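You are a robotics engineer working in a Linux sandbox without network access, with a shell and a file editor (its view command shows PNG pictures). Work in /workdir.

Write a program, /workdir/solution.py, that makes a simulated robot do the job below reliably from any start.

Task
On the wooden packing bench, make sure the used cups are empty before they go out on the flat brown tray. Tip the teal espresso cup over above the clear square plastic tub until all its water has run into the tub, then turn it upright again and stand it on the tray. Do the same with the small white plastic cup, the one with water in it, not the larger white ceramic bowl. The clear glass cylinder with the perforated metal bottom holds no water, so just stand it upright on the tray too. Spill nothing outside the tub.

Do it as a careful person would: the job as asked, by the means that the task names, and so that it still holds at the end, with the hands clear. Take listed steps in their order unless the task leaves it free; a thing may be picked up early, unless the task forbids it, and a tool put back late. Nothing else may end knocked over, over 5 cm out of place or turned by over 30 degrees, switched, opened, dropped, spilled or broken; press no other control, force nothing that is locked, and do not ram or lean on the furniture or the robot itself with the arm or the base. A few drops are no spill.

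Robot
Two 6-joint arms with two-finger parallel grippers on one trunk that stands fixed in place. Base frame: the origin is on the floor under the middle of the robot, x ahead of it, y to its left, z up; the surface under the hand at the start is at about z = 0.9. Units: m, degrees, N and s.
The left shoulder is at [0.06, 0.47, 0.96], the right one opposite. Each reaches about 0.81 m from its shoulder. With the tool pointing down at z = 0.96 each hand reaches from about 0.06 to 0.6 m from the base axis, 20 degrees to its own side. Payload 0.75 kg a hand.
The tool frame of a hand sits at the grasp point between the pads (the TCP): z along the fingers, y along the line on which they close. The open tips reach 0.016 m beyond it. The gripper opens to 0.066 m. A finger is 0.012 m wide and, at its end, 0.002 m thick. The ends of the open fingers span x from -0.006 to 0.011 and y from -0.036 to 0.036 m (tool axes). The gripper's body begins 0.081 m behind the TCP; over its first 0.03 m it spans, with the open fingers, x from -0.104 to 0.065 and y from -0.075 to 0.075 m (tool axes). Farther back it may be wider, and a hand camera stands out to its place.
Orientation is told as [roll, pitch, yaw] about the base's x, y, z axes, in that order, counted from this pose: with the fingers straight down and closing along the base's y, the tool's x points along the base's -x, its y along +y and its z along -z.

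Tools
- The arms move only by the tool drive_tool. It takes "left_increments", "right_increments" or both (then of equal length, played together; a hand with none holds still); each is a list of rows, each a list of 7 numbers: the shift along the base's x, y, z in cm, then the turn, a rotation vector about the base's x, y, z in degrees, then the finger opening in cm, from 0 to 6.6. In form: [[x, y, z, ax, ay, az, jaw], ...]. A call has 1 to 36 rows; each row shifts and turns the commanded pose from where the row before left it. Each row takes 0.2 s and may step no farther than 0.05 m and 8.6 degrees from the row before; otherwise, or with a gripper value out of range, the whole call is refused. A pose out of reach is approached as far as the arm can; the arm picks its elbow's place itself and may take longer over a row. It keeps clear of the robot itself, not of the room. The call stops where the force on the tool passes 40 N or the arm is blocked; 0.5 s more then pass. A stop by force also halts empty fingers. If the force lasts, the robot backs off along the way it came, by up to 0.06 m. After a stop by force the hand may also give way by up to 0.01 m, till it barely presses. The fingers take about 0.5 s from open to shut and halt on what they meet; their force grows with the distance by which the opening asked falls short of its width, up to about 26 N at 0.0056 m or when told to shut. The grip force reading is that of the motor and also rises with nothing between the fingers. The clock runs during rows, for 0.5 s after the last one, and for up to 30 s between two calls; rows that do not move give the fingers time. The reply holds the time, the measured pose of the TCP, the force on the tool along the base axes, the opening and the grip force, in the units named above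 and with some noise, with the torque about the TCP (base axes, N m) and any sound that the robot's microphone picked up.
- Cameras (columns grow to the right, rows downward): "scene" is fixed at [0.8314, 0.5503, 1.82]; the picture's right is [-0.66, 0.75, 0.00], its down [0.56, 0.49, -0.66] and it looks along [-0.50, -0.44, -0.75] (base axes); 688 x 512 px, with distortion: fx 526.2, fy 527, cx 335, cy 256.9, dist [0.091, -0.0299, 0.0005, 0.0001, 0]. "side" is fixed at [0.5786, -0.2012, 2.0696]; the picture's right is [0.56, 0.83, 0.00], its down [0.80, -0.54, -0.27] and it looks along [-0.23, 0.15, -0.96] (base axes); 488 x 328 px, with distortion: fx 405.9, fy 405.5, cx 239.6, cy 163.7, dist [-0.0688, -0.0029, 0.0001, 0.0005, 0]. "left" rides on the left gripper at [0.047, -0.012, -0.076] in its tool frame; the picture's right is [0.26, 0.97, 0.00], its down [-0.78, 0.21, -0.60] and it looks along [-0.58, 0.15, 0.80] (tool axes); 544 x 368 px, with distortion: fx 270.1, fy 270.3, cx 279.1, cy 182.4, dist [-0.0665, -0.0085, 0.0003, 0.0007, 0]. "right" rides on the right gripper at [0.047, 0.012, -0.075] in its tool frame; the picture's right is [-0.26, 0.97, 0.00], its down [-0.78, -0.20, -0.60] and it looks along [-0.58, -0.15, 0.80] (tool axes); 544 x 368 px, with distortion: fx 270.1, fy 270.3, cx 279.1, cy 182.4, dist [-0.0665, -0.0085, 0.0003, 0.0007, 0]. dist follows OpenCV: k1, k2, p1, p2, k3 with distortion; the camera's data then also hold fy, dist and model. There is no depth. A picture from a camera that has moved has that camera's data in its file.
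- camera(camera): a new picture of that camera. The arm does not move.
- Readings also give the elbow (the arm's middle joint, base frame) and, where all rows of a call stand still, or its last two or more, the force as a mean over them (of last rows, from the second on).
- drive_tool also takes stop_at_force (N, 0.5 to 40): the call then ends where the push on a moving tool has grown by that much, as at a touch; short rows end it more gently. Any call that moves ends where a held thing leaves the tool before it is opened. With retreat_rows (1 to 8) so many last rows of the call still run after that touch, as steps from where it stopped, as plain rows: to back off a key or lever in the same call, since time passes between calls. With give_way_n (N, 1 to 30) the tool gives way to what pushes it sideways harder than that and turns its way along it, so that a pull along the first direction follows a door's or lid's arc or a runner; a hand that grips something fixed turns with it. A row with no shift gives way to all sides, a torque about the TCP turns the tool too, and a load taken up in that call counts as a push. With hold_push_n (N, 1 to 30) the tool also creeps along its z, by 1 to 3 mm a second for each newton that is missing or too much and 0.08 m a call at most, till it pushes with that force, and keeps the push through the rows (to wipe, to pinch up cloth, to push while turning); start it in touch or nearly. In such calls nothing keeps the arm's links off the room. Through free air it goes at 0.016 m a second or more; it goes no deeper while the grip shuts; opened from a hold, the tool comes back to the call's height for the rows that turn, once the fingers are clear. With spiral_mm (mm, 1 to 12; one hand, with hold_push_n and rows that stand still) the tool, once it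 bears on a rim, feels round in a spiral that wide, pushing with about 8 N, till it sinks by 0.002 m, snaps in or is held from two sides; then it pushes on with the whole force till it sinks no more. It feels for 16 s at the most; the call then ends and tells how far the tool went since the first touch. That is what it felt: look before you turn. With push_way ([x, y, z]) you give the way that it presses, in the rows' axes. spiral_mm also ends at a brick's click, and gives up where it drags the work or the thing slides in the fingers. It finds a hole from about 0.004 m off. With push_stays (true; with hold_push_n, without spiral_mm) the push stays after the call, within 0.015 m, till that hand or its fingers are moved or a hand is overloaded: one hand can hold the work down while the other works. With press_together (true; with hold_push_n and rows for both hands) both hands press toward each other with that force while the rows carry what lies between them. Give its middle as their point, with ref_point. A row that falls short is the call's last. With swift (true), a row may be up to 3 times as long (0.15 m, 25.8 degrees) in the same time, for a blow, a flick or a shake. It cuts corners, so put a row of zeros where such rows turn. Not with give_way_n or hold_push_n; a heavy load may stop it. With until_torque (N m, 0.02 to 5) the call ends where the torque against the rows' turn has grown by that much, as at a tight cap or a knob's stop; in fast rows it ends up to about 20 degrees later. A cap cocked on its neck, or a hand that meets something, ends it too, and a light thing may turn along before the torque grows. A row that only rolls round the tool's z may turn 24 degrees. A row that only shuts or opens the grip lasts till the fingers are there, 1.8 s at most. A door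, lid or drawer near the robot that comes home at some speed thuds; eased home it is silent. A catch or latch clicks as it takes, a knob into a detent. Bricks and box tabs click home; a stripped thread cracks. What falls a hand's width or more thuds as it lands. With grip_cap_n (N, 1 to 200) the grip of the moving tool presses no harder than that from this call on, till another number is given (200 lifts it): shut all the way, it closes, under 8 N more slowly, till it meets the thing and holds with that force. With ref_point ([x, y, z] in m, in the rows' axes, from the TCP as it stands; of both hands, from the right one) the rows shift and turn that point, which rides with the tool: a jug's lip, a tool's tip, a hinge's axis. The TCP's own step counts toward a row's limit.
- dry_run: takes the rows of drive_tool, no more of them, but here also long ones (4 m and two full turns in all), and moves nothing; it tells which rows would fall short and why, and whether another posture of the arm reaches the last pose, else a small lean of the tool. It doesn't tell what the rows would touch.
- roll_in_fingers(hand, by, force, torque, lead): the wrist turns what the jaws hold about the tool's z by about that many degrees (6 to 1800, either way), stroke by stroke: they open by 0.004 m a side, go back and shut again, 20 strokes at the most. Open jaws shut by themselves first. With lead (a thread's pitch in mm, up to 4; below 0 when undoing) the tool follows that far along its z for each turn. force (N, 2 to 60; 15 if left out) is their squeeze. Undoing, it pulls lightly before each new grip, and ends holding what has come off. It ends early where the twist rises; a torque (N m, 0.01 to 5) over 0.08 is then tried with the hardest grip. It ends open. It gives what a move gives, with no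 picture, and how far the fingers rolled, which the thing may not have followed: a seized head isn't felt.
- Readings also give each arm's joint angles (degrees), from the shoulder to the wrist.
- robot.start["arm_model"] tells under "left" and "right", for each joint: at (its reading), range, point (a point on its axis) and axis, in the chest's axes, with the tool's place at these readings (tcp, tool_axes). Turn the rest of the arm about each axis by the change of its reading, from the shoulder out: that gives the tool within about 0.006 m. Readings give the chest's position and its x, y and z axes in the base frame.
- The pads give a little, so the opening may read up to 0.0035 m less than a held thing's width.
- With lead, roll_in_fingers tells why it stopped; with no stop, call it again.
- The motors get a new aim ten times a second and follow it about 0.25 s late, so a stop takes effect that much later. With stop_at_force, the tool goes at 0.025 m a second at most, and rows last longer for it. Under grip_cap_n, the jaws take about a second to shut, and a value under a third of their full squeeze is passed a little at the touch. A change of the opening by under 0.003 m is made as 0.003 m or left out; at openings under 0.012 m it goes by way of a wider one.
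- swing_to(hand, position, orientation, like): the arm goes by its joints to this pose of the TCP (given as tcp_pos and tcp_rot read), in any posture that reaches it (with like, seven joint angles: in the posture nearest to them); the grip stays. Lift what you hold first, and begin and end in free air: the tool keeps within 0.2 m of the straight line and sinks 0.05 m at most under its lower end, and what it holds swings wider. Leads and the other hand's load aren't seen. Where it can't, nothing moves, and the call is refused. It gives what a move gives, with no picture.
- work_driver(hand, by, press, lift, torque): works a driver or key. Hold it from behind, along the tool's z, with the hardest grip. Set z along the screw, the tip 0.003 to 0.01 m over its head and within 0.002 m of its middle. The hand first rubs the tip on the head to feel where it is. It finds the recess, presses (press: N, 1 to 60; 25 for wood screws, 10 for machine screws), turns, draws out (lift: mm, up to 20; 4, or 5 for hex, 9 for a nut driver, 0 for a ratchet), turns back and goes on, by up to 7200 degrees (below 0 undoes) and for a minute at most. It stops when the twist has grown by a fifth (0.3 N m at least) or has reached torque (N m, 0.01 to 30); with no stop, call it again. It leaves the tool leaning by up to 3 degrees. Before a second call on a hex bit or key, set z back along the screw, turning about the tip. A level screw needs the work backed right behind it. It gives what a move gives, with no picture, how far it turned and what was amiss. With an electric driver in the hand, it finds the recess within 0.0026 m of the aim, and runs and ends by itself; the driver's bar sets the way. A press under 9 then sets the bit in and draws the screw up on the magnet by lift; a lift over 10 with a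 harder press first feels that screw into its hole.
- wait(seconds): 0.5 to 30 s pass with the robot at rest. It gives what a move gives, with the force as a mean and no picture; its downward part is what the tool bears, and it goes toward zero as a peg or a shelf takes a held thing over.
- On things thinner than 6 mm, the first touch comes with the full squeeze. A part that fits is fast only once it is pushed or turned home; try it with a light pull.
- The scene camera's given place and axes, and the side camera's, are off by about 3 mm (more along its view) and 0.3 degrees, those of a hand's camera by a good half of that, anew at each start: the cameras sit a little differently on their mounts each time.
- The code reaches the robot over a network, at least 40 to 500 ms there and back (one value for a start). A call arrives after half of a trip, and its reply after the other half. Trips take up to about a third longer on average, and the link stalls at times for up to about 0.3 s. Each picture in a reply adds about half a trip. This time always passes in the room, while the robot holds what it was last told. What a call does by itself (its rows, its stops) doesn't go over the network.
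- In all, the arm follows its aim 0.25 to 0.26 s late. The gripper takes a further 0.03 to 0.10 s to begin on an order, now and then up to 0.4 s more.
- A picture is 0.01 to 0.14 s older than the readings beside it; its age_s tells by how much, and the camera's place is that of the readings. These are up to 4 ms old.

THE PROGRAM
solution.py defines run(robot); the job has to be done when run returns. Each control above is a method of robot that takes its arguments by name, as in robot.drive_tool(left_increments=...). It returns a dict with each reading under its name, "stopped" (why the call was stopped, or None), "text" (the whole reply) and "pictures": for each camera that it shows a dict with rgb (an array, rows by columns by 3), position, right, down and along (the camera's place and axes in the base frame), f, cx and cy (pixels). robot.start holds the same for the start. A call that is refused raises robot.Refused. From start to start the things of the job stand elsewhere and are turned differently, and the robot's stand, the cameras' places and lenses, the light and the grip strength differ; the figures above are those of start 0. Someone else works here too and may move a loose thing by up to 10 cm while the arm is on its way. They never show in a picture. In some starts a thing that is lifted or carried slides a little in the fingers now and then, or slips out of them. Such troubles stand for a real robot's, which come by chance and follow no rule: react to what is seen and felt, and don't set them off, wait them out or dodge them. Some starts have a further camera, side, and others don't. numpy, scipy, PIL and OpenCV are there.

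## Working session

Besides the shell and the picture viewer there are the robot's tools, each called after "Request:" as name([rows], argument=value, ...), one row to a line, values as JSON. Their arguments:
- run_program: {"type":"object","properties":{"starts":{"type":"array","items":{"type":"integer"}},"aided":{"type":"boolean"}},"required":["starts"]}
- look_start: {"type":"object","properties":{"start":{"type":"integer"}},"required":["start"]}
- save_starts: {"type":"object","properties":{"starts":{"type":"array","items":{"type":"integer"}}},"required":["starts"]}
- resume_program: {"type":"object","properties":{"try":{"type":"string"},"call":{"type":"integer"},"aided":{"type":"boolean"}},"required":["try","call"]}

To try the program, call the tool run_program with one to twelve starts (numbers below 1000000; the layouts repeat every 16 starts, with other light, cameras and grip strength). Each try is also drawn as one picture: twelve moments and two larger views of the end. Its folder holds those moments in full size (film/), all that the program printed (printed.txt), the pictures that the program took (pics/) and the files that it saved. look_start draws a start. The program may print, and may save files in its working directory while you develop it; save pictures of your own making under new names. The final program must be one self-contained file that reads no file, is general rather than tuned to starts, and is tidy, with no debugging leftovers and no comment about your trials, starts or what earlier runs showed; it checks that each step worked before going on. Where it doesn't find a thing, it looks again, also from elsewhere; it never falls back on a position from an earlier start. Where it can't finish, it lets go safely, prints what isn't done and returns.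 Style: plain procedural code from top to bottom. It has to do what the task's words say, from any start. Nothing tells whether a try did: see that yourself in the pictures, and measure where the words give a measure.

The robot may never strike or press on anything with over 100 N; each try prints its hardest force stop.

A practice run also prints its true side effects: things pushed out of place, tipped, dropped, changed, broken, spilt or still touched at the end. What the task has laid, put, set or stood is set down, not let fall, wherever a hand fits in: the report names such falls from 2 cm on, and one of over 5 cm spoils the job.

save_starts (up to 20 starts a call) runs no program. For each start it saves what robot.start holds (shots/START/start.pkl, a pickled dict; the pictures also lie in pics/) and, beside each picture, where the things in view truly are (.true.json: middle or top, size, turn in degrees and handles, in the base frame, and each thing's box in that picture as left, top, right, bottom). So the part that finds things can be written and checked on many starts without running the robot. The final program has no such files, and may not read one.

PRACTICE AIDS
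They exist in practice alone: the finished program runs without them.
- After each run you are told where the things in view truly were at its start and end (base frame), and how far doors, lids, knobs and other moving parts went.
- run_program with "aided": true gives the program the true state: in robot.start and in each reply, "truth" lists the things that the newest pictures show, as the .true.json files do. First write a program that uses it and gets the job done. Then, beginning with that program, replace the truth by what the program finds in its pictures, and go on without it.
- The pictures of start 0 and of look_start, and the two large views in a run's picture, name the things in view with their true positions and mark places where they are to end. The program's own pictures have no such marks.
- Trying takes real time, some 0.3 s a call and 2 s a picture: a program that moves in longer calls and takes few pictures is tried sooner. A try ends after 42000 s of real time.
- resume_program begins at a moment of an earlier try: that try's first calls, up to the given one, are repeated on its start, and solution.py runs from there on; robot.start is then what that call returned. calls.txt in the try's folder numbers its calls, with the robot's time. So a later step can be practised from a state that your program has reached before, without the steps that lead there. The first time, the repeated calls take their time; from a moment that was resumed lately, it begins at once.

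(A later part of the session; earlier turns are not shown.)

```bash
cd /workdir/dev; ls; wc -l p*.py; cat p0_head.py p1_see.py
```

```text
bad.sh
base.py
c.png
c1.png
c2.png
c3.png
c4.png
cf.py
clean.py
crops.py
d1.py
data.py
devsol.py
dr.py
dv.py
e1.py
e2.py
e3.py
ed.py
em.py
em2.py
em3.py
em4.py
fit.py
ft.py
g1.txt
g2.txt
g3.txt
g36.py
geo.py
gl.py
hc.py
hv.py
hz.py
lg.py
lib0.py
lib1.py
logw.py
looks.py
m1.png
m2.png
m3.png
mk.sh
mock.py
mont.py
mv.py
old
p0_head.py
p1_see.py
p2_plan.py
p3_move.py
p4_steps.py
peek.py
pr.py
rb.py
sel.py
sl.py
sn.py
sp.py
sq.py
sq2.py
summ.py
t1.py
t10.py
t108.txt
t11.py
t114.txt
t2.py
t3.py
t4.py
t5.py
t6.py
t7.py
t8.py
t9.py
tb.py
tk.py
tp.py
tq.py
train.py
tv.py
ty.py
vw.py
zs.py
  127 p0_head.py
  158 p1_see.py
  208 p2_plan.py
  146 p3_move.py
  184 p4_steps.py
   31 peek.py
   14 pr.py
  868 total
"""Empty two cups into a tub, then stand them and a glass cylinder on a tray.

Poses are 4x4 matrices in the base frame (metres); angles are in degrees. A vessel's
pose sits at the middle of its rim with z along its axis; while it stands, x points
along its handle. The cups are too wide for the jaws, so every vessel is pinched by
its wall.
"""
from itertools import product

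import cv2
import numpy as np
from scipy import fft, ndimage
from scipy.spatial.transform import Rotation, Slerp

X, Y, Z = 0, 1, 2
DOWN = np.diag([-1.0, 1.0, -1.0, 1.0])
SHOULDER = {"left": np.array([0.06, 0.47, 0.96]), "right": np.array([0.06, -0.47, 0.96])}
UPPER_ARM, FOREARM, HAND = 0.3058, 0.3, 0.1997

BENCH = 0.9
TUB_TOP, TUB_HALF, TUB_FOOT_HALF, TUB_CORNER = 0.995, 0.073, 0.053, 0.028
TRAY_HALF, TRAY_FLOOR, TRAY_TOP = np.array([0.135, 0.18]), 0.904, 0.916
# Radii, height, the wall's taper and the handle's length; how deep and at which slants the hand pinches
# the wall, and how far it opens for that.
VESSELS = {
    "espresso cup": dict(rim=0.0305, wall=0.028, foot=0.022, height=0.056, taper=8, handle=0.027,
                         depth=0.003, slants=(30, 37, 44), ajar=0.034),
    "white cup": dict(rim=0.032, wall=0.031, foot=0.024, height=0.045, taper=0, handle=0,
                      depth=0.003, slants=(30, 37, 44), ajar=0.034),
    "glass": dict(rim=0.035, wall=0.034, foot=0.035, height=0.085, taper=0, handle=0,
                  depth=0.009, slants=(10, 30), ajar=0.042),
}
CUPS = ("espresso cup", "white cup")
HANDLE = np.array([(36, 0, -8), (44, 0, -8), (52, 0, -8), (51, 0, -15), (50, 0, -22), (48, 0, -29), (38, 0, -33)]) / 1000

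# How each thing looks: its level outlines (height, half size, corner radius), each with the weights of
# colour layers inside, on and round it. A weighted sum of 1 is a sure sight; under FAINT it is none.
LOOKS = {
    "tray": [(0.008, TRAY_HALF, 0.02, {"line on": 2.9, "groove on": 2.8, "wood in": -0.7, "wood round": 0.2,
                                       "misty in": -1.3, "brown in": 0.75, "brown round": -2.25})],
    "tub": [(0.095, TUB_HALF, TUB_CORNER, {"line on": 1.6, "edge on": 0.35, "wood in": -0.95, "grey on": 0.4}),
            (0.003, TUB_FOOT_HALF, TUB_CORNER, {"line on": 0.65, "edge on": 0.7, "wood in": -0.65, "white round": -0.5,
                                                "grey in": 0.2})],
    "espresso cup": [(0.056, 0.029, 0.029, {"line on": 0.55, "teal on": 1.85, "teal in": -0.5, "white on": 0.35,
                                            "white round": -0.25, "grey on": 0.45, "misty in": 0.25, "lilac in": -0.15}),
                     (0.004, 0.022, 0.022, {"line on": 0.1, "wood in": -0.4, "misty in": -0.55, "teal in": 0.25,
                                            "lilac in": -0.25})],
    "white cup": [(0.045, 0.0295, 0.0295, {"line on": 0.15, "white on": 0.9, "white in": -0.45, "white round": -0.25,
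                                         "grey on": -0.8, "grey in": 0.75, "lilac in": 0.4, "lilac round": -0.3}),
                  (0.004, 0.024, 0.024, {"brown in": 0.5, "grey on": 0.15})],
    "glass": [(0.085, 0.034, 0.034, {"line on": 0.6}),
              (0.004, 0.034, 0.034, {"line on": 0.25, "edge on": 0.9, "white on": 0.65, "white in": 0.4, "white round": -1.45,
                                     "grey on": 0.55, "grey in": -1.05, "teal on": -1.0, "lilac in": -0.25, "wood in": -0.1})],
}
FAINT = 0.65
# The width of a grid cell and the yaws at which a thing is sought.
CELLS = {"tray": 0.005, "tub": 0.003, **dict.fromkeys(VESSELS, 0.0025)}
YAWS = {"tray": np.arange(-90, 90, 3), "tub": np.arange(-45, 45, 5), **dict.fromkeys(VESSELS, np.zeros(1))}

# The heights at which a vessel may seem to stand to a hand whose own height is read inexactly.
RISES = {**dict.fromkeys(CUPS, np.arange(-0.009, 0.01, 0.003)), "glass": np.array([-0.006, 0, 0.006])}
# Where the left hand goes to look round: x, y, yaw. The right hand's places mirror these.
LOOKOUTS = [(0.31, 0.6, -45), (0.33, 0.33, -35), (0.33, 0.25, 45)]

# The cup's tilts in a pour and the height of its lip: above the tub at first, then inside it.
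POUR_TILT = [0, 30, 48, 62, 75, 90, 114]
POUR_LIP_Z = [1.078, 0.99, 0.972, 0.966, 0.971, 0.984, 1.011]
TILTS = np.arange(POUR_TILT[0], POUR_TILT[-1] + 1, 2)
# Angles round the rim from the fingers to the lip, and how much higher each must be poured.
LIPS = {120: 0.0, 90: 0.011}
# Still rows in which the tipped cup drains.
DRAIN_ROWS = 2
TOO_COSTLY = 40
# How far the soft arm hangs below its command.
SAG = 0.015


# ---------------------------------------------------------------- geometry

def shift(x=0.0, y=0.0, z=0.0):
    xyz = np.stack(np.broadcast_arrays(x, y, z), -1)
    out = np.tile(np.eye(4), xyz.shape[:-1] + (1, 1))
    out[..., :3, 3] = xyz
    return out


def turn(axis, degrees):
    angle = np.radians(degrees)
    out = np.tile(np.eye(4), np.shape(angle) + (1, 1))
    i, j = (axis + 1) % 3, (axis + 2) % 3
    out[..., i, i] = out[..., j, j] = np.cos(angle)
    out[..., j, i], out[..., i, j] = np.sin(angle), -np.sin(angle)
    return out


def apply(pose, points):
    """Points (n, 3) given in the frames `pose` (..., 4, 4), as (..., n, 3) outside of them."""
    return points @ np.swapaxes(pose[..., :3, :3], -1, -2) + pose[..., None, :3, 3]


def local(pose, points):
    return (points - pose[:3, 3]) @ pose[:3, :3]


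def circle(radius, z=0.0, count=24):
    angle = np.arange(count) * 2 * np.pi / count
    return np.stack([radius * np.cos(angle), radius * np.sin(angle), np.full(count, z)], -1)


def wrap(degrees):
    return (degrees + 180) % 360 - 180


def bearing(vector):
    return np.degrees(np.arctan2(vector[..., 1], vector[..., 0]))


def distance(pose, other):
    return np.linalg.norm(pose[:2, 3] - other[:2, 3])


def box_distance(xy, half, corner):
    """Signed distance from the outline of a rounded rectangle."""
    q = np.abs(xy) - half + corner
    return np.linalg.norm(np.maximum(q, 0), axis=-1) + np.minimum(q.max(-1), 0) - corner


# ---------------------------------------------------------------- seeing

def project(view, points):
    """Pixels of points in the base frame; far off the picture for those outside the lens's field."""
    ray = (points - view["position"]) @ np.array([view["right"], view["down"], view["along"]]).T
    x, y = np.moveaxis(ray[..., :2] / np.maximum(ray[..., 2:], 1e-3), -1, 0)
    k1, k2, p1, p2, _ = view["dist"]
    r2 = np.minimum(x * x + y * y, 2.5)
    gain = 1 + r2 * (k1 + r2 * k2)
    column = view["f"] * (x * gain + 2 * p1 * x * y + p2 * (r2 + 2 * x * x)) + view["cx"]
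    row = view["fy"] * (y * gain + 2 * p2 * x * y + p1 * (r2 + 2 * y * y)) + view["cy"]
    return np.clip(column, -9, 9999).astype(np.float32), np.clip(row, -9, 9999).astype(np.float32)


def ramp(values, low, high):
    return np.clip((values - low) / (high - low), 0, 1)


def tones(rgb):
    """Per pixel: blue over red, green over red, and brightness, all as logarithms."""
    red, green, blue = np.moveaxis(np.log(rgb.astype(np.float32) + 8), -1, 0)
    return np.stack([blue - red, green - red, np.maximum(red, green)], -1)


def wood_tone(picture):
    """The tones of the bare bench, which tell this picture's colour cast and exposure."""
    points = np.stack(np.meshgrid(np.arange(0.28, 0.8, 0.01), np.arange(-0.7, 0.7, 0.01), [BENCH]), -1)[:, :, 0]
    samples = tones(cv2.remap(picture["rgb"], *project(picture, points), cv2.INTER_NEAREST)).reshape(-1, 3)
    blue, green, bright = samples.T
    wooden = (blue < -0.25) & (green > 0.6 * blue) & (green < 0.2 * blue)
    if wooden.sum() < 20:
        return np.float32([-0.55, -0.21, 5.4])
    wooden &= bright >= np.percentile(bright[wooden], 95) - 0.3
    return np.median(samples[wooden & (blue <= np.percentile(blue[wooden], 70))], 0)


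def colours(view, points, cell):
    """How pale, teal and bright the picture is at these points, compared with the wood."""
    blur = 0.4 * cell * view["f"] / np.linalg.norm(points.mean((0, 1)) - view["position"])
    rgb = cv2.remap(cv2.GaussianBlur(view["rgb"], (0, 0), blur), *project(view, points), cv2.INTER_LINEAR)
    pale, green, bright = np.moveaxis(tones(rgb) - view["wood"].astype(np.float32), -1, 0)
    return pale, green - 0.4 * pale, bright


def layers(view, grid, z):
    """Colour and edge maps of the level plane at height z; zero where a dark arm or nothing is seen."""
    pale, teal, bright = colours(view, np.dstack([grid, np.full(grid.shape[:2], z)]), grid[1, 0, X] - grid[0, 0, X])
    lit = ramp(bright + 2 * np.maximum(teal - 0.1, 0), -1.05, -0.75)
    clear = cv2.erode(lit, np.ones((5, 5)))
    slopes = np.array([np.gradient(cv2.GaussianBlur(tone, (0, 0), 0.8)) for tone in (pale, teal, 0.5 * bright)])
    slope = slopes[:, 0] + 1j * slopes[:, 1]
    power = cv2.GaussianBlur((np.abs(slope) ** 2).sum(0), (0, 0), 1)
    line = ndimage.gaussian_filter((slope**2).sum(0), 0.7) / (power + 0.012**2)
    white = lit * ramp(pale, 0.2, 0.4) * ramp(np.abs(teal), 0.16, 0.08)
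    return {
        "line": line * clear,
        "edge": -slope[0] / (np.abs(slope[0]) + 0.02) * clear,
        "groove": ramp(cv2.morphologyEx(bright, cv2.MORPH_BLACKHAT, np.ones((5, 5))), 0.05, 0.5),
        "wood": lit * ramp(pale, 0.2, 0.08),
        "misty": lit * ramp(pale, 0.08, 0.2) * ramp(pale, 0.55, 0.4) * ramp(bright, -0.5, -0.25),
        "white": white,
        "grey": white * ramp(bright, -0.1, -0.35),
        "lilac": white * ramp(pale - 2 * teal, 0.45, 0.62) * ramp(bright, -0.75, -0.5),
        "teal": lit * ramp(teal, 0.01, 0.12) * ramp(pale, 0.15, 0.35),
        "brown": lit * ramp(teal + 0.2 * bright, -0.05, -0.11) * ramp(pale, 0.45, 0.3),
    }


def stencil(layer, region, away):
    """Weights that average a layer inside, on or round an outline, given the signed distance from it in cells."""
    if region == "in":
        weights = ramp(away, 0, -1.6)
    else:
        middle, outer, inner = (0, 1.7, 0.2) if region == "on" else (3.6, 2.4, 1.6)
        weights = ramp(np.abs(away - middle), outer, inner)
    weights /= weights.sum((1, 2), keepdims=True)
    if layer in ("line", "edge"):
        across, along = np.gradient(away, axis=(1, 2))
        weights = weights * (across + 1j * along) ** (2 if layer == "line" else 1)
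    return weights


def match(name, views, grid, yaws, rises):
    """How much each place looks like the thing's: scores by view, rise, yaw, row and column of the grid."""
    cell = CELLS[name]
    rows, columns = (fft.fftfreq(size, 1 / (size * cell)) for size in grid.shape[:2])
    offsets = ((rows[:, None] + 1j * columns) * np.exp(-1j * np.radians(yaws))[:, None, None]).astype(np.complex64)
    scores = np.zeros((len(views), len(rises), *offsets.shape), np.float32)
    for level, (height, half, corner, weights) in enumerate(LOOKS[name]):
        away = box_distance(offsets[..., None].view(np.float32), np.float32(half), corner) / cell
        filters = {}
        for term, weight in weights.items():
            layer, region = term.split()
            filters[layer] = filters.get(layer, 0) + weight * stencil(layer, region, away)
        filters = {layer: fft.fft2(image).conj() for layer, image in filters.items()}
        for (i, view), (j, rise) in product(enumerate(views), enumerate(rises)):
            maps = layers(view, grid, BENCH + height + rise)
            response = fft.ifft2(sum(fft.fft2(maps[layer]) * filters[layer] for layer in filters)).real
            # A hand camera's axes are read inexactly, so a foot may appear a little beside its rim.
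            slack = 7 if level and view["on_hand"] else 1
            scores[i, j] += ndimage.maximum_filter(response, (1, slack, slack))
    return scores


def handle_votes(view, rim):
    """For every 5 degrees round the espresso cup, how much of a teal handle shows there."""
    points = apply(shift(*rim) @ turn(Z, np.arange(0, 360, 5)), HANDLE)
    body = rim + np.vstack([circle(0.034), circle(0.031, -0.03), circle(0.023, -0.056)])
    hull = cv2.convexHull(np.stack(project(view, body), -1).round().astype(np.int32))
    hidden = cv2.fillConvexPoly(np.zeros(view["rgb"].shape[:2], np.uint8), hull, 1)
    pale, teal, bright = colours(view, points, 0.002)
    shown = (cv2.remap(hidden, *project(view, points), cv2.INTER_NEAREST) == 0) & (bright + 3 * teal > -1.2)
    return (shown * (ramp(teal, 0, 0.12) * ramp(pale, 0.1, 0.3) - 0.15)).sum(1)


def find(name, views, middle, half, others, enough, yaw, rises):
    """The pose of a thing within `half` of `middle` and off the `others`; None if it is not seen well enough.

    `yaw` is how it is thought to be turned, or None; `rises` are the heights at which it may seem to stand.
    """
    yaws = YAWS[name]
    if yaw is not None:
        yaws = yaw + yaws[np.abs(yaws) <= 10]
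    cell, margin = CELLS[name], np.max(LOOKS[name][0][1]) + 0.02
    sizes = [fft.next_fast_len(int(2 * (extent + margin) / cell)) for extent in half]
    grid = np.stack(np.meshgrid(*((np.arange(size) - size // 2) * cell for size in sizes), indexing="ij"), -1)
    free = (np.abs(grid) <= half).all(-1)
    grid += middle
    for other, pose in others.items():
        if other != "tray" and name != "tray":
            free &= np.linalg.norm(grid - pose[:2, 3], axis=-1) > (0.07 if "tub" in (name, other) else 0.045)
    scores = match(name, views, grid, yaws, rises) * free
    excess = np.maximum(scores.max((1, 2)) - FAINT, 0)
    spread = int(0.02 / cell) | 1
    votes = ndimage.maximum_filter(excess, (1, spread, spread))
    trust = [0.5 if view["on_hand"] else 1 for view in views]
    evidence = np.tensordot(trust, votes, 1) * (votes.sum(0) >= enough - FAINT)
    if not evidence.any():
        return None
    near = np.linalg.norm(grid - grid[np.unravel_index(evidence.argmax(), sizes)], axis=-1) < 0.025
    sights = []
    for view, weight, score in zip(views, trust, scores * near):
        rise, turned, row, column = np.unravel_index(score.argmax(), score.shape)
        place = np.array([*grid[row, column], BENCH + rises[rise] + VESSELS.get(name, {}).get("height", 0)])
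        if score.max() > FAINT:
            sights.append((weight * (score.max() - FAINT), yaws[turned], place, view))
    weights, yaws, places, views = zip(*sights)
    best = yaws[np.argmax(weights)]
    if name == "espresso cup":
        votes = ndimage.gaussian_filter1d(sum(map(handle_votes, views, places)), 1, mode="wrap")
        best = 5 * votes.argmax() if yaw is None or votes.max() > 0.5 else yaw
    return shift(*np.average(places, 0, weights)) @ turn(Z, best)


def as_view(camera, picture):
    return dict(picture, wood=wood_tone(picture), on_hand=camera in SHOULDER)
```

```bash
cd /workdir/dev; cat p2_plan.py p3_move.py
```

```text
# ---------------------------------------------------------------- planning

def strain(hand, tool):
    """Cost of tool poses that take the arm near a joint limit, full stretch or a singularity."""
    axis = tool[..., :3, Z]
    wrist = tool[..., :3, 3] - HAND * axis - SHOULDER[hand]
    reach = np.linalg.norm(wrist, axis=-1)
    waist = np.arctan2(wrist[..., Y], wrist[..., X])
    cosine = (FOREARM**2 + reach**2 - UPPER_ARM**2) / (2 * FOREARM * reach)
    slope = np.arcsin(wrist[..., Z] / reach) - np.arccos(np.minimum(cosine, 1))
    forearm = np.stack([np.cos(slope) * np.cos(waist), np.cos(slope) * np.sin(waist), np.sin(slope)], -1)
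    sideways = np.stack([-np.sin(waist), np.cos(waist), 0 * waist], -1)
    hinge = np.cross(forearm, axis)
    roll = np.degrees(np.arctan2((axis * sideways).sum(-1), (axis * np.cross(sideways, forearm)).sum(-1)))
    bend = np.degrees(np.arccos(np.clip((forearm * axis).sum(-1), -1, 1)))
    twist = np.degrees(np.arctan2((tool[..., :3, X] * hinge).sum(-1), (tool[..., :3, Y] * hinge).sum(-1)))
    excess = [(reach - 0.52) / 0.03, (reach - 0.57) / 0.005,
              (0.17 - np.linalg.norm(wrist[..., :2], axis=-1)) / 0.04,
              (np.abs(roll) - 120) / 10, (np.abs(twist) - 125) / 9, (bend - 110) / 3.5, (32 - bend) / 7]
    return (np.maximum(excess, 0) ** 2).sum(0)


def hand_balls(jaw):
    """The hand as balls (x, y, z, radius) in the tool frame: fingers, rail, camera, bracket, wrist."""
    balls = [(0, side * jaw / 2, 0.016 - back, 0.003 + 0.4 * back)
             for side in (-1, 1) for back in (0.005, 0.018, 0.032, 0.048, 0.066)]
    balls += [(x, y, -0.095, 0.02) for x in (-0.01, 0.01) for y in (-0.06, -0.03, 0, 0.03, 0.06)]
    balls += [(0.048, 0, -0.087, 0.026), (-0.05, 0, -0.118, 0.028), (-0.092, 0, -0.118, 0.028)]
    balls += [(0, 0, z, 0.04) for z in (-0.135, -0.17, -0.205)]
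    return np.array(balls)


def outline(name):
    """Points on a vessel's rim, foot and handle, in its own frame."""
    v = VESSELS[name]
    handle = [(v["rim"] + v["handle"], 0, -0.008), (v["foot"] + v["handle"], 0, -0.8 * v["height"])]
    return np.vstack([circle(v["rim"], 0, 8), circle(v["foot"], -v["height"], 8), handle])


def loaded_balls(name, hold, jaw=0.004):
    """The hand with a vessel in it; `hold` is the tool's pose in the vessel's frame."""
    points = local(hold, outline(name))
    return np.vstack([hand_balls(jaw), np.column_stack([points, np.full(len(points), 0.002)])])


def clearance(tool, balls, things):
    """Least distance between the balls, riding on each tool pose, and the things."""
    points = apply(tool, balls[:, :3])
    height = points[..., Z]
    nearest = np.full(height.shape, 1.0)
    for name, pose in things.items():
        xy = local(pose, points)[..., :2]
        if name == "tub":
            half = np.interp(height, [BENCH, TUB_TOP], [TUB_FOOT_HALF, TUB_HALF])
            across, top = box_distance(xy, half[..., None], TUB_CORNER), TUB_TOP
        elif name in VESSELS:
            middle = VESSELS[name]["handle"] / 2
            across = np.maximum(np.linalg.norm(xy - [middle, 0], axis=-1) - VESSELS[name]["rim"] - middle, 0)
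            top = pose[Z, 3]
        else:
            continue
        nearest = np.minimum(nearest, np.hypot(across, np.maximum(height - top, 0)))
    return (nearest - balls[:, 3]).min(-1)


def crowding(tool, balls, things):
    """Cost of too little room round the hand."""
    return (np.maximum(0.035 - clearance(tool, balls, things), 0) / 0.008) ** 2


def pinch(name, side, slant, azimuth):
    """The tool's pose in a vessel's frame when it pinches the wall at `azimuth`.

    With side 1 the vessel is on the hand's left, with -1 on its right.
    """
    v = VESSELS[name]
    depth = v["depth"] - 0.0002 * (slant - v["slants"][0])
    return (turn(Z, azimuth) @ shift(v["wall"], 0, -depth) @ turn(Y, v["taper"])
            @ turn(Z, 90 * side) @ shift(0.003) @ turn(Y, -slant) @ DOWN)


def on_handle(name, azimuths):
    """Cost of pinching or pouring at these places round the rim."""
    return (np.maximum(75 - np.abs(wrap(azimuths)), 0) / 10) ** 2 * bool(VESSELS[name]["handle"])


def pouring(name, hold, lip, tub, heading, tilt):
    """Tool poses that tip the held cup by `tilt` toward `heading`, in the middle of the tub."""
    side = np.sign(local(hold, np.zeros(3))[Y])
    cup = turn(Y, tilt) @ shift(-VESSELS[name]["rim"]) @ turn(Z, -bearing(hold[:3, 3]) - side * lip)
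    points = apply(cup, outline(name))
    middle = (points.min(-2) + points.max(-2)) / 2
    lip_z = np.interp(tilt, POUR_TILT, POUR_LIP_Z) + LIPS[lip]
    return shift(*tub[:2, 3]) @ turn(Z, heading) @ shift(-middle[..., X], -middle[..., Y], lip_z) @ cup @ hold


def plan_pour(hand, name, hold, lip, things):
    """Cost of the easiest pour and its tool poses, one for each of the TILTS."""
    headings = np.arange(-180, 180, 7.5)
    tool = pouring(name, hold, lip, things["tub"], headings, np.array(POUR_TILT)[:, None])
    costs = crowding(tool, loaded_balls(name, hold), things) + strain(hand, shift(z=SAG + 0.01) @ tool)
    swing = wrap(headings[:, None] - headings)
    total, sources = costs[0], []
    for cost, step in zip(costs[1:], np.diff(POUR_TILT)):
        through = total + (swing / step) ** 2
        sources.append(through.argmin(1))
        total = through.min(1) + cost
    chosen = [total.argmin()]
    for source in sources[::-1]:
        chosen.insert(0, source[chosen[0]])
    heading = np.interp(TILTS, POUR_TILT, np.unwrap(headings[chosen], period=360))
    return total.min() / 3, pouring(name, hold, lip, things["tub"], heading, TILTS)


def tray_room(name):
    """How far from the tray's middle a vessel may be stood."""
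    return TRAY_HALF - VESSELS[name]["foot"] - 0.024


def hand_for(*poses):
    """The hand that has the least far to reach for all of these places."""
    return min(SHOULDER, key=lambda hand: max(np.linalg.norm(pose[:3, 3] - SHOULDER[hand]) for pose in poses))


def nearest_spot(name, things):
    """The place on the tray that the hand for this vessel reaches most easily."""
    shoulder = local(things["tray"], SHOULDER[hand_for(things[name])])
    return (things["tray"] @ shift(*np.clip(shoulder[:2], -tray_room(name), tray_room(name))))[:2, 3]


def plan_stand(hand, name, hold, things, keep_free):
    """Cost and tool pose of the best way to stand the held vessel on the tray, off the spots `keep_free`."""
    v, room = VESSELS[name], tray_room(name)
    grid = np.meshgrid(np.linspace(-room[X], room[X], 15), np.linspace(-room[Y], room[Y], 19))
    xy = np.stack(grid, -1).reshape(-1, 2)
    spots = (things["tray"] @ shift(*xy.T))[:, :2, 3]
    costs = (np.maximum(0.03 - (room - np.abs(xy)), 0) / 0.025) ** 2 @ np.ones(2)
    costs += 8 * np.linalg.norm(spots - SHOULDER[hand][:2], axis=-1)
    for spot in [*keep_free, *(things[key][:2, 3] for key in VESSELS if key in things)]:
        costs += 100 * (np.linalg.norm(spots - spot, axis=-1) < 0.075)
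    few = costs.argsort()[:90]
    spots, swings = spots[few, None], np.arange(-45, 46, 15)
    headings = bearing(spots - SHOULDER[hand][:2]) + swings - bearing(-hold[:3, X])
    vessel = shift(spots[..., X], spots[..., Y], TRAY_FLOOR + v["height"]) @ turn(Z, headings)
    tool = vessel @ hold
    costs = costs[few, None] + (swings / 60) ** 2 + 1.5 * strain(hand, shift(z=0.025) @ tool)
    costs += crowding(tool, loaded_balls(name, hold, v["ajar"]), things)
    for spot in keep_free:
        away = np.linalg.norm(apply(vessel, np.array([[0, 0, 0], [v["handle"], 0, 0]]))[..., :2] - spot, axis=-1)
        costs += (np.maximum(0.14 - away.min(-1), 0) / 0.027) ** 4
    best = np.unravel_index(costs.argmin(), costs.shape)
    return costs[best], tool[best]


def plan_pinch(hand, name, things, full, keep_free, failed):
    """The hold and lip that suit the pick-up and all that follows it; None if it cannot be picked up.

    `failed` are the hand's headings at which a pinch has gone wrong.
    """
    v = VESSELS[name]
    others = {key: pose for key, pose in things.items() if key != name}
    azimuths = np.arange(-180, 180, 7.5)
    options = []
    for (rank, slant), side in product(enumerate(v["slants"]), (1, -1)):
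        holds = pinch(name, side, slant, azimuths)
        tool = things[name] @ holds
        headings = bearing(-tool[:, :3, X])
        approach = tool @ shift(z=[[0], [-0.035], [-0.07]])
        costs = (crowding(approach, hand_balls(v["ajar"]), others) + strain(hand, approach)).max(0)
        costs += strain(hand, shift(z=0.08) @ tool)
        costs += (wrap(headings - bearing(things[name][:3, 3] - SHOULDER[hand])) / 60) ** 2
        costs += on_handle(name, azimuths) + sum(8 * (np.abs(wrap(headings - other)) < 20) for other in failed)
        for lip in LIPS if full else (None,):
            picking = costs + (on_handle(name, azimuths + side * lip) if full else 0)
            hold = holds[picking.argmin()]
            cost = picking.min() + 8 * rank
            if picking.min() < TOO_COSTLY and all(cost < option[0] for option in options):
                cost += plan_stand(hand, name, hold, others, keep_free)[0]
                cost += plan_pour(hand, name, hold, lip, others)[0] + 200 * LIPS[lip] if full else 0
                options.append((cost, hold, lip))
    return min(options, key=lambda option: option[0])[1:] if options else None


def plan_route(hand, start, goal, balls, things):
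    """Tool poses from start to goal that rise just enough to clear what stands between."""
    t = np.linspace(0, 1, 25)
    lifts = np.arange(0, 0.2, 0.0125)
    spin = Rotation.from_matrix(goal[:3, :3] @ start[:3, :3].T).as_rotvec()
    spins = [spin] if np.linalg.norm(spin) < 1.5 else [spin, spin * (1 - 2 * np.pi / np.linalg.norm(spin))]
    way = goal[:3, 3] - start[:3, 3]
    options = []
    for spin in spins:
        for bow in (0, -0.2, 0.2, -0.45, 0.45):
            route = np.tile(np.eye(4), (len(t), 1, 1))
            route[:, :3, :3] = Rotation.from_rotvec(t[:, None] * spin).as_matrix() @ start[:3, :3]
            route[:, :3, 3] = start[:3, 3] + np.outer(t, way) + np.outer(bow * np.sin(np.pi * t), [-way[Y], way[X], 0])
            raised = shift(z=lifts)[:, None] @ route
            room = clearance(shift(z=-0.02) @ raised, balls, things)
            wanted = np.minimum(0.033, np.interp(t, [0, 0.15, 0.85, 1], [room[0, 0] - 0.001, 0.1, 0.1, room[0, -1] - 0.001]))
            low = (apply(raised, balls[:, :3])[..., Z] - balls[:, 3]).min(-1) < TRAY_TOP + 0.022
            lift = np.where((room < wanted) | low, lifts[:, None] + lifts[1], 0).max(0)
            height = route[:, Z, 3] + lift
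            height = np.minimum(np.maximum.accumulate(height), np.maximum.accumulate(height[::-1])[::-1])
            route[:, Z, 3] = np.maximum(height, ndimage.uniform_filter1d(height, 3))
            options.append((strain(hand, route).max() + 4 * abs(bow) + 20 * lift.max() + np.linalg.norm(spin), route))
    return [*min(options, key=lambda option: option[0])[1], goal]


# ---------------------------------------------------------------- moving

def tool_pose(job, hand):
    pose = shift(*job["reading"][hand + "_tcp_pos"])
    pose[:3, :3] = Rotation.from_euler("xyz", job["reading"][hand + "_tcp_rot"], degrees=True).as_matrix()
    return pose @ DOWN


def holding(job, hand):
    return 0.0008 < job["reading"][hand + "_finger_gap"] < 0.012


def queue(job, hand, steps):
    """Add steps of (shift in m, rotation vector in degrees) to the rows that `play` will send."""
    job["rows"] += [[*(100 * step[:3]).tolist(), *step[3:].tolist(), round(100 * job["jaw"][hand], 2)] for step in steps]


def play(job, hand):
    """Run the queued rows; True if they all ran."""
    rows, job["rows"], job["views"] = job["rows"], [], {}
    for first in range(0, len(rows), 36):
        job["reading"] = job["robot"].drive_tool(**{hand + "_increments": rows[first:first + 36]})
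        if job["reading"]["stopped"] or "out of reach" in job["reading"]["text"]:
            job["aim"][hand] = tool_pose(job, hand)
            job["jaw"][hand] = 0.0 if holding(job, hand) else min(abs(job["reading"][hand + "_finger_gap"]), 0.066)
            return False
    return True


def follow(job, hand, route, speed, spin=42):
    """Queue a smooth move through `route`, at most `speed` m/s and `spin` degrees/s on each leg."""
    route = np.array([job["aim"][hand], *route])
    places, turns = route[:, :3, 3], Rotation.from_matrix(route[:, :3, :3])
    seconds = np.maximum(np.linalg.norm(np.diff(places, axis=0), axis=1) / speed,
                         np.degrees((turns[1:] * turns[:-1].inv()).magnitude()) / spin)
    clock = np.concatenate([[0], np.cumsum(seconds + 1e-6)])
    ticks = np.pad(np.linspace(0, clock[-1], int(np.ceil(clock[-1] / 0.2)) + 1), 1, mode="edge")
    places = np.stack([np.interp(ticks, clock, axis) for axis in places.T], 1)
    places = ndimage.uniform_filter1d(places, 3, axis=0, mode="nearest")
    turns = Rotation.from_matrix(ndimage.uniform_filter1d(Slerp(clock, turns)(ticks).as_matrix(), 3, axis=0, mode="nearest"))
    queue(job, hand, np.hstack([np.diff(places, axis=0), (turns[1:] * turns[:-1].inv()).as_rotvec(degrees=True)]))
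    job["aim"][hand] = route[-1]


def set_jaw(job, hand, opening):
    """Queue a row for the arm to come to rest, then one for the fingers."""
    queue(job, hand, np.zeros((1, 6)))
    job["jaw"][hand] = opening
    queue(job, hand, np.zeros((1, 6)))


def shut(job, hand):
    """Close the fingers; True if they have a vessel's wall squarely between them."""
    set_jaw(job, hand, 0.0)
    return play(job, hand) and holding(job, hand) and job["reading"][hand + "_finger_gap"] < 0.009


def travel(job, hand, goal):
    """Go to a tool pose, over whatever stands between; True if the hand got there."""
    grip = job["grip"]
    balls = loaded_balls(grip["name"], grip["hold"]) if grip else hand_balls(job["jaw"][hand])
    follow(job, hand, plan_route(hand, job["aim"][hand], goal, balls, job["things"]), 0.2 if grip else 0.24)
    return play(job, hand)


def withdraw(job, hand, name):
    """Open the fingers and draw them up and back from a vessel's wall."""
    set_jaw(job, hand, VESSELS[name]["ajar"])
    above = shift(z=0.05) @ job["aim"][hand]
    follow(job, hand, [above, above @ shift(z=-0.045)], 0.14)
    return play(job, hand)


def go_home(job, hand):
    for _ in range(3):
        if np.allclose(job["aim"][hand], job["home"][hand]) or travel(job, hand, job["home"][hand]):
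            return


# ---------------------------------------------------------------- keeping track of things

def look(job, camera):
    """What a camera shows now; one picture serves until the robot moves again."""
    if camera not in job["views"]:
        job["views"][camera] = as_view(camera, job["robot"].camera(camera=camera)["pictures"][camera])
    return job["views"][camera]


def sight(job, name, cameras, reach=0.13, enough=1.0, unturned=False, rises=(0.0,)):
    """Seek a thing within `reach` of its noted place, or all over the bench, and note where it is."""
    things = job["things"]
    middle, half = (things[name][:2, 3], (reach, reach)) if name in things else ((0.45, 0), (0.21, 0.66))
    others = {key: pose for key, pose in things.items() if key != name}
    yaw = bearing(things[name][:3, X]) if unturned else None
    found = find(name, [look(job, camera) for camera in cameras], middle, half, others, enough, yaw, rises)
    if found is not None:
        things[name] = found
    return found is not None


def sight_closely(job, name, hand):
    """Measure a vessel just under the hand with that hand's camera."""
    return sight(job, name, [hand], reach=0.035, enough=0.85, unturned=True, rises=RISES[name])


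def sight_again(job, name):
    """Follow the tub or the tray, which the arm may partly hide."""
    return sight(job, name, job["fixed"], enough=0.85, unturned=True)


def search(job, name, hands):
    """Seek a thing, moving the hands between looks so that they see and hide other places."""
    cameras = [*job["fixed"], *(hands if name in VESSELS else ())]
    if sight(job, name, cameras):
        return True
    for (x, y, yaw), hand in product(LOOKOUTS, hands):
        side, aim = np.sign(SHOULDER[hand][Y]), job["aim"][hand]
        goal = shift(x, side * y, 1.13) @ turn(Z, side * yaw) @ DOWN
        if job["grip"]:
            swing = bearing(goal[:3, 3] - SHOULDER[hand]) - bearing(aim[:3, 3] - SHOULDER[hand])
            goal[:3, :3] = (turn(Z, swing) @ aim)[:3, :3]
        follow(job, hand, [shift(z=np.clip(1.06 - aim[Z, 3], 0, 0.05)) @ aim], 0.14)
        travel(job, hand, goal)
        if sight(job, name, cameras):
            return True
    return False


def in_place(job, name, hand, limit):
    """Whether the tub or the tray is seen within `limit` of its noted place; if not, its new place is noted."""
    things, before, here = job["things"], job["things"][name], job["aim"][hand]
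    found = sight_again(job, name) or (search(job, name, [hand]) and travel(job, hand, here))
    if distance(things[name], before) < limit:
        things[name] = before
        return found
    if name == "tray":
        for key in job["stood"]:
            things[key] = things[name] @ np.linalg.inv(before) @ things[key]
    return False


def on_tray(job, name):
    spot = local(job["things"]["tray"], job["things"][name][:3, 3])[:2]
    return (np.abs(spot) < TRAY_HALF - VESSELS[name]["foot"] + 0.005).all()
```

```bash
cd /workdir/dev; cat p4_steps.py; cat logw.py; cat mk.sh; cat data.py
```

```text
# ---------------------------------------------------------------- steps

def keep_free(job, name):
    """The spots on the tray that the vessels still to come should get."""
    later = list(VESSELS)[list(VESSELS).index(name) + 1:]
    return [nearest_spot(key, job["things"]) for key in later if key in job["things"] and key not in job["stood"]]


def close_in(job, name, hand, hold):
    """Pinch a vessel as planned. Returns "held", "moved" if the plan is out of date, or "failed"."""
    things = job["things"]
    planned = dict(things)
    job["jaw"][hand] = VESSELS[name]["ajar"]
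    if not travel(job, hand, planned[name] @ hold @ shift(z=-0.065)):
        withdraw(job, hand, name)
        search(job, name, [hand])
        return "failed"
    if not sight_closely(job, name, hand):
        search(job, name, [hand])
        return "moved" if distance(things[name], planned[name]) > 0.03 else "failed"
    twist = wrap(bearing(things[name][:3, X]) - bearing(planned[name][:3, X]))
    if distance(things[name], planned[name]) > 0.025 or abs(twist) > 25:
        return "moved"
    if name in job["full"] and sight_again(job, "tub") and distance(things["tub"], planned["tub"]) > 0.025:
        return "moved"
    grasp = shift(*(things[name] - planned[name])[:3, 3]) @ planned[name] @ hold
    follow(job, hand, [shift(z=0.022) @ grasp @ shift(z=-0.01), grasp], 0.08)
    held = shut(job, hand)
    short = tool_pose(job, hand)[Z, 3] - grasp[Z, 3]
    if held and short > 0.0065:
        job["aim"][hand] = shift(z=short - 0.002) @ grasp
        set_jaw(job, hand, VESSELS[name]["ajar"])
        follow(job, hand, [grasp], 0.08)
        held = shut(job, hand)
    if held:
        return "held"
    withdraw(job, hand, name)
    search(job, name, [hand])
    return "failed"


def pick_up(job, name):
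    """Take a vessel by its wall and note the grip; True if it is held."""
    things, full, failed = job["things"], name in job["full"], []
    for _ in range(8):
        hand = hand_for(things[name], things["tub" if full else name])
        for other in SHOULDER.keys() - {hand}:
            go_home(job, other)
        plan = plan_pinch(hand, name, things, full, keep_free(job, name), failed)
        if plan is None:
            return False
        hold, lip = plan
        heading = bearing(-(things[name] @ hold)[:3, X])
        outcome = close_in(job, name, hand, hold)
        if outcome == "held":
            level = shift(z=things.pop(name)[Z, 3] - BENCH - VESSELS[name]["height"])
            job["grip"] = dict(name=name, hand=hand, hold=hold, lip=lip, level=level, origin=job["aim"][hand])
            return True
        if outcome == "failed":
            failed.append(heading)
    return False


def tilt_of(tool, hold):
    return np.degrees(np.arccos(np.clip((tool @ np.linalg.inv(hold))[Z, Z], -1, 1)))


def pour(job):
    """Tip the held cup right over in the tub; True if that worked. Its way back upright is left queued."""
    name, hand, hold, lip = (job["grip"][key] for key in ("name", "hand", "hold", "lip"))
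    for _ in range(5):
        path = shift(z=SAG) @ plan_pour(hand, name, hold, lip, job["things"])[1]
        arrived = travel(job, hand, path[0])
        if not holding(job, hand):
            return False
        if not (in_place(job, "tub", hand, 0.012) and arrived):
            continue
        follow(job, hand, path, 0.12, np.where((TILTS > 40) & (TILTS <= 80), 26, 42))
        queue(job, hand, np.zeros((DRAIN_ROWS, 6)))
        play(job, hand)
        if not holding(job, hand):
            return False
        tilt = tilt_of(tool_pose(job, hand), hold)
        way_back = shift(z=np.maximum(POUR_LIP_Z[-1] - np.interp(TILTS, POUR_TILT, POUR_LIP_Z), 0)) @ path
        follow(job, hand, way_back[TILTS <= max(tilt, TILTS[0])][::-1], 0.2)
        if tilt > 100:
            return True
    return False


def set_down(job, tool):
    """Lower the held vessel from just above `tool` and let go; True if it is then seen standing."""
    name, hand, hold = (job["grip"][key] for key in ("name", "hand", "hold"))
    follow(job, hand, [shift(z=-0.002) @ tool], 0.06)
    withdraw(job, hand, name)
    if holding(job, hand):
        return False
    job["grip"], job["things"][name] = None, tool @ np.linalg.inv(hold)
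    return sight_closely(job, name, hand) or search(job, name, [hand])


def stand(job):
    """Stand the held vessel on the tray; True if it is seen standing there."""
    name, hand, hold, level = (job["grip"][key] for key in ("name", "hand", "hold", "level"))
    for _ in range(5):
        tool = level @ plan_stand(hand, name, hold, job["things"], keep_free(job, name))[1]
        arrived = travel(job, hand, shift(z=0.035) @ tool)
        if not holding(job, hand):
            return False
        if in_place(job, "tray", hand, 0.022) and arrived and holding(job, hand):
            if set_down(job, tool):
                return on_tray(job, name)
            if not job["grip"]:
                return False
            level = shift(z=0.006) @ level
    return False


def let_go(job):
    """Free the hand: put a held vessel back where it was taken, or note where it slipped out."""
    name, hand, hold, origin = (job["grip"][key] for key in ("name", "hand", "hold", "origin"))
    for _ in range(4):
        if job["grip"] and holding(job, hand) and travel(job, hand, shift(z=0.035) @ origin):
            set_down(job, origin)
    if job["grip"] and not holding(job, hand):
        job["grip"], job["things"][name] = None, tool_pose(job, hand) @ np.linalg.inv(hold)
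        withdraw(job, hand, name)


def put_away(job, name):
    """Empty a vessel if it holds water and stand it on the tray, taking it anew if that goes wrong."""
    for _ in range(4):
        if not pick_up(job, name):
            return
        hand = job["grip"]["hand"]
        if name in job["full"] and pour(job):
            job["full"].remove(name)
        if name not in job["full"] and stand(job):
            job["stood"].append(name)
            return
        if job["grip"]:
            let_go(job)
        if job["grip"] or not search(job, name, [hand]):
            return


def check_tray(job):
    """Look whether everything still stands on the tray, and strike off what does not."""
    in_place(job, "tray", "left", 0.022)
    for name in list(job["stood"]):
        if not ((sight(job, name, job["fixed"], reach=0.03, enough=0.75) or search(job, name, SHOULDER)) and on_tray(job, name)):
            job["stood"].remove(name)


def run(robot):
    job = dict(robot=robot, reading=robot.start, rows=[], jaw=dict.fromkeys(SHOULDER, 0.066), grip=None,
               things={}, full=list(CUPS), stood=[])
    job["views"] = {camera: as_view(camera, picture) for camera, picture in robot.start["pictures"].items()}
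    job["fixed"] = [camera for camera in job["views"] if camera not in SHOULDER]
    job["home"] = {hand: tool_pose(job, hand) for hand in SHOULDER}
    job["aim"] = dict(job["home"])

    for name in LOOKS:
        if not search(job, name, SHOULDER):
            print(f"The {name} was not found.")
    for _ in range(2):
        for name in VESSELS:
            needed = {name, "tray", "tub"} if name in job["full"] else {name, "tray"}
            if name not in job["stood"] and needed <= job["things"].keys() and not job["grip"]:
                put_away(job, name)
        for hand in SHOULDER:
            go_home(job, hand)
        if job["stood"]:
            check_tray(job)
        if len(job["stood"]) == len(VESSELS):
            break
    for hand in SHOULDER:
        go_home(job, hand)

    for name in job["full"]:
        print(f"Not done: the {name} has not been emptied into the tub.")
    for name in VESSELS:
        if name not in job["stood"]:
            print(f"Not done: the {name} is not seen standing on the tray.")


# ---- development logger
import pickle as _pk, time as _tm, builtins as _bi
_LF=[]
def print(*a):
    if not _LF: _LF.append(open('log.txt','w'))
    _bi.print(*a,file=_LF[0],flush=True)
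    if isinstance(a[0],str) and a[0].startswith(('Not done','The ')): _bi.print(*a)
np.set_printoptions(precision=4,suppress=True,linewidth=220)
NAMES={'espresso cup':'espresso cup','powder measure':'white cup','scoop cup':'white cup','grounds cylinder':'glass','food tub':'tub','serving tray':'tray'}
def from_truth(ts):
    W={}
    for t in ts:
        n=NAMES.get(t['name'])
        if n in VESSELS: W[n]=shift(*t['centre'][:2],t['foot_top_z'][1])@turn(Z,t['yaw'])@shift(-VESSELS[n]['handle']/2)
        elif n: W[n]=shift(*t['centre'][:2],BENCH)@turn(Z,t['yaw']-(90 if n=='tray' else 0))
    return W
import sys as _sy
def _tag():
    f=_sy._getframe(); out=[]
    while f:
        n=f.f_code.co_name
        if n in('close_in','pour','stand','set_down','let_go','search','check_tray','go_home','withdraw'): out.append(n.replace('_',''))
        if n=='put_away': out.append(f.f_locals['name'][:3])
        f=f.f_back
    return '-'.join(out[::-1])
class Log:
    def __init__(s,robot):
        s.r=robot; s.start=robot.start; s.Refused=robot.Refused; s.n=0; s.last=robot.start; s.seen={}; s.recs=[]
        s.note(robot.start)
    def note(s,r):
        for t in r.get('truth') or []:
            n=NAMES.get(t['name'])
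            if not n: continue
            o=s.seen.get(n)
            if o and (np.linalg.norm(np.subtract(o['centre'],t['centre']))>.002 or abs(o['yaw']-t['yaw'])>3): print('      truth',n,t['centre'],t['yaw'],t['tilt'],t['foot_top_z'])
            s.seen[n]=t
    def drive_tool(s,**k):
        r=s.r.drive_tool(**k); h='left' if 'left_increments' in k else 'right'; s.n+=1; s.last=r
        job=_sy._getframe(1).f_locals['job']; g=job['grip']; s.extra=g
        print(s.n,_tag(),'rows%d'%len(k[h+'_increments']),'t',r['time_s'],h,r[h+'_tcp_pos'],r[h+'_tcp_rot'],'lag',((tool_pose({'reading':r},h)-job['aim'][h])[:3,3]*1e3).round(),'F',r[h+'_contact_force'],'gap',r[h+'_finger_gap'],r[h+'_joint angles'],r['stopped'] or '',[l for l in r['text'].split('\n') if l and not l.startswith(('left_','right_','time','chest','truth','stops so far')) and 'joints allow' not in l] or '')
        s.note(r); s.recs.append(dict(tag=_tag(),k=k,r={a:b for a,b in r.items() if a not in('pictures',)})); return r
    def camera(s,camera):
        r=s.r.camera(camera=camera); s.n+=1; s.note(r)
        _pk.dump(dict(cam=camera,tag=_tag(),pic=r['pictures'][camera],truth=r.get('truth'),seen=dict(s.seen),extra=getattr(s,'extra',None),r={k:v for k,v in s.last.items() if k not in('pictures','truth')}),open(f"snap_{s.n:03d}_{camera}_{_tag()}.pkl",'wb'))
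        return r
_run,_find,_match,_L=run,find,match,[]
_SC=[0]
def match(*a):
    _SC[0]=_match(*a); return _SC[0]
def find(name,views,middle,half,*a):
    F=_find(name,views,middle,half,*a)
    if _L:
        T=from_truth(_L[0].seen.values()).get(name)
        print('   find',name,'hand' if views[0]['on_hand'] else len(views),half[0],'top',np.max(_SC[0],(1,2,3,4)).round(2) if np.ndim(_SC[0]) else '',None if F is None else (F[:3,3].round(3),round(bearing(F[:3,0]))),'' if F is None or T is None else ('err',((F-T)[:3,3]*1e3).round(),round(wrap(bearing(F[:3,0])-bearing(T[:3,0])))))
    return F
def run(robot):
    L=Log(robot); _L[:]=[L]
    if HIDE_SIDE and int(robot.start['pictures']['scene']['rgb'][::7,::7].sum())%2: L.start=dict(L.start,pictures={k:v for k,v in L.start['pictures'].items() if k!='side'}); print('side hidden')
    try: _run(L)
    finally: _pk.dump(L.recs,open('moves.pkl','wb'))
HIDE_SIDE=True
cd /workdir/dev; cat p0_head.py p1_see.py p2_plan.py p3_move.py p4_steps.py > clean.py; cat clean.py logw.py > devsol.py; cp devsol.py lib1.py; echo "print=_bi.print; find=_find; match=_match" >> lib1.py
import pickle,glob,json,re,os,numpy as np,builtins
from lib1 import from_truth
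def shots():
    for s in sorted(int(x) for x in os.listdir('/workdir/shots')):
        d=pickle.load(open(f'/workdir/shots/{s}/start.pkl','rb'))
        ts={}
        for c in d['pictures']:
            j=json.load(open(f'/workdir/shots/{s}/pics/000_{c}.true.json'))
            for t in (j if isinstance(j,list) else j['things']): ts[t['name']]=t
        yield s,d,from_truth(ts.values())
def snaps(pat,runs='00[89]_*'):
    for f in sorted(glob.glob(f'/workdir/runs/{runs}/snap_*.pkl')):
        if re.search(pat,os.path.basename(f)):
            d=pickle.load(open(f,'rb')); d['f']=f[14:]; d['W']=from_truth(d['seen'].values()); yield d
```

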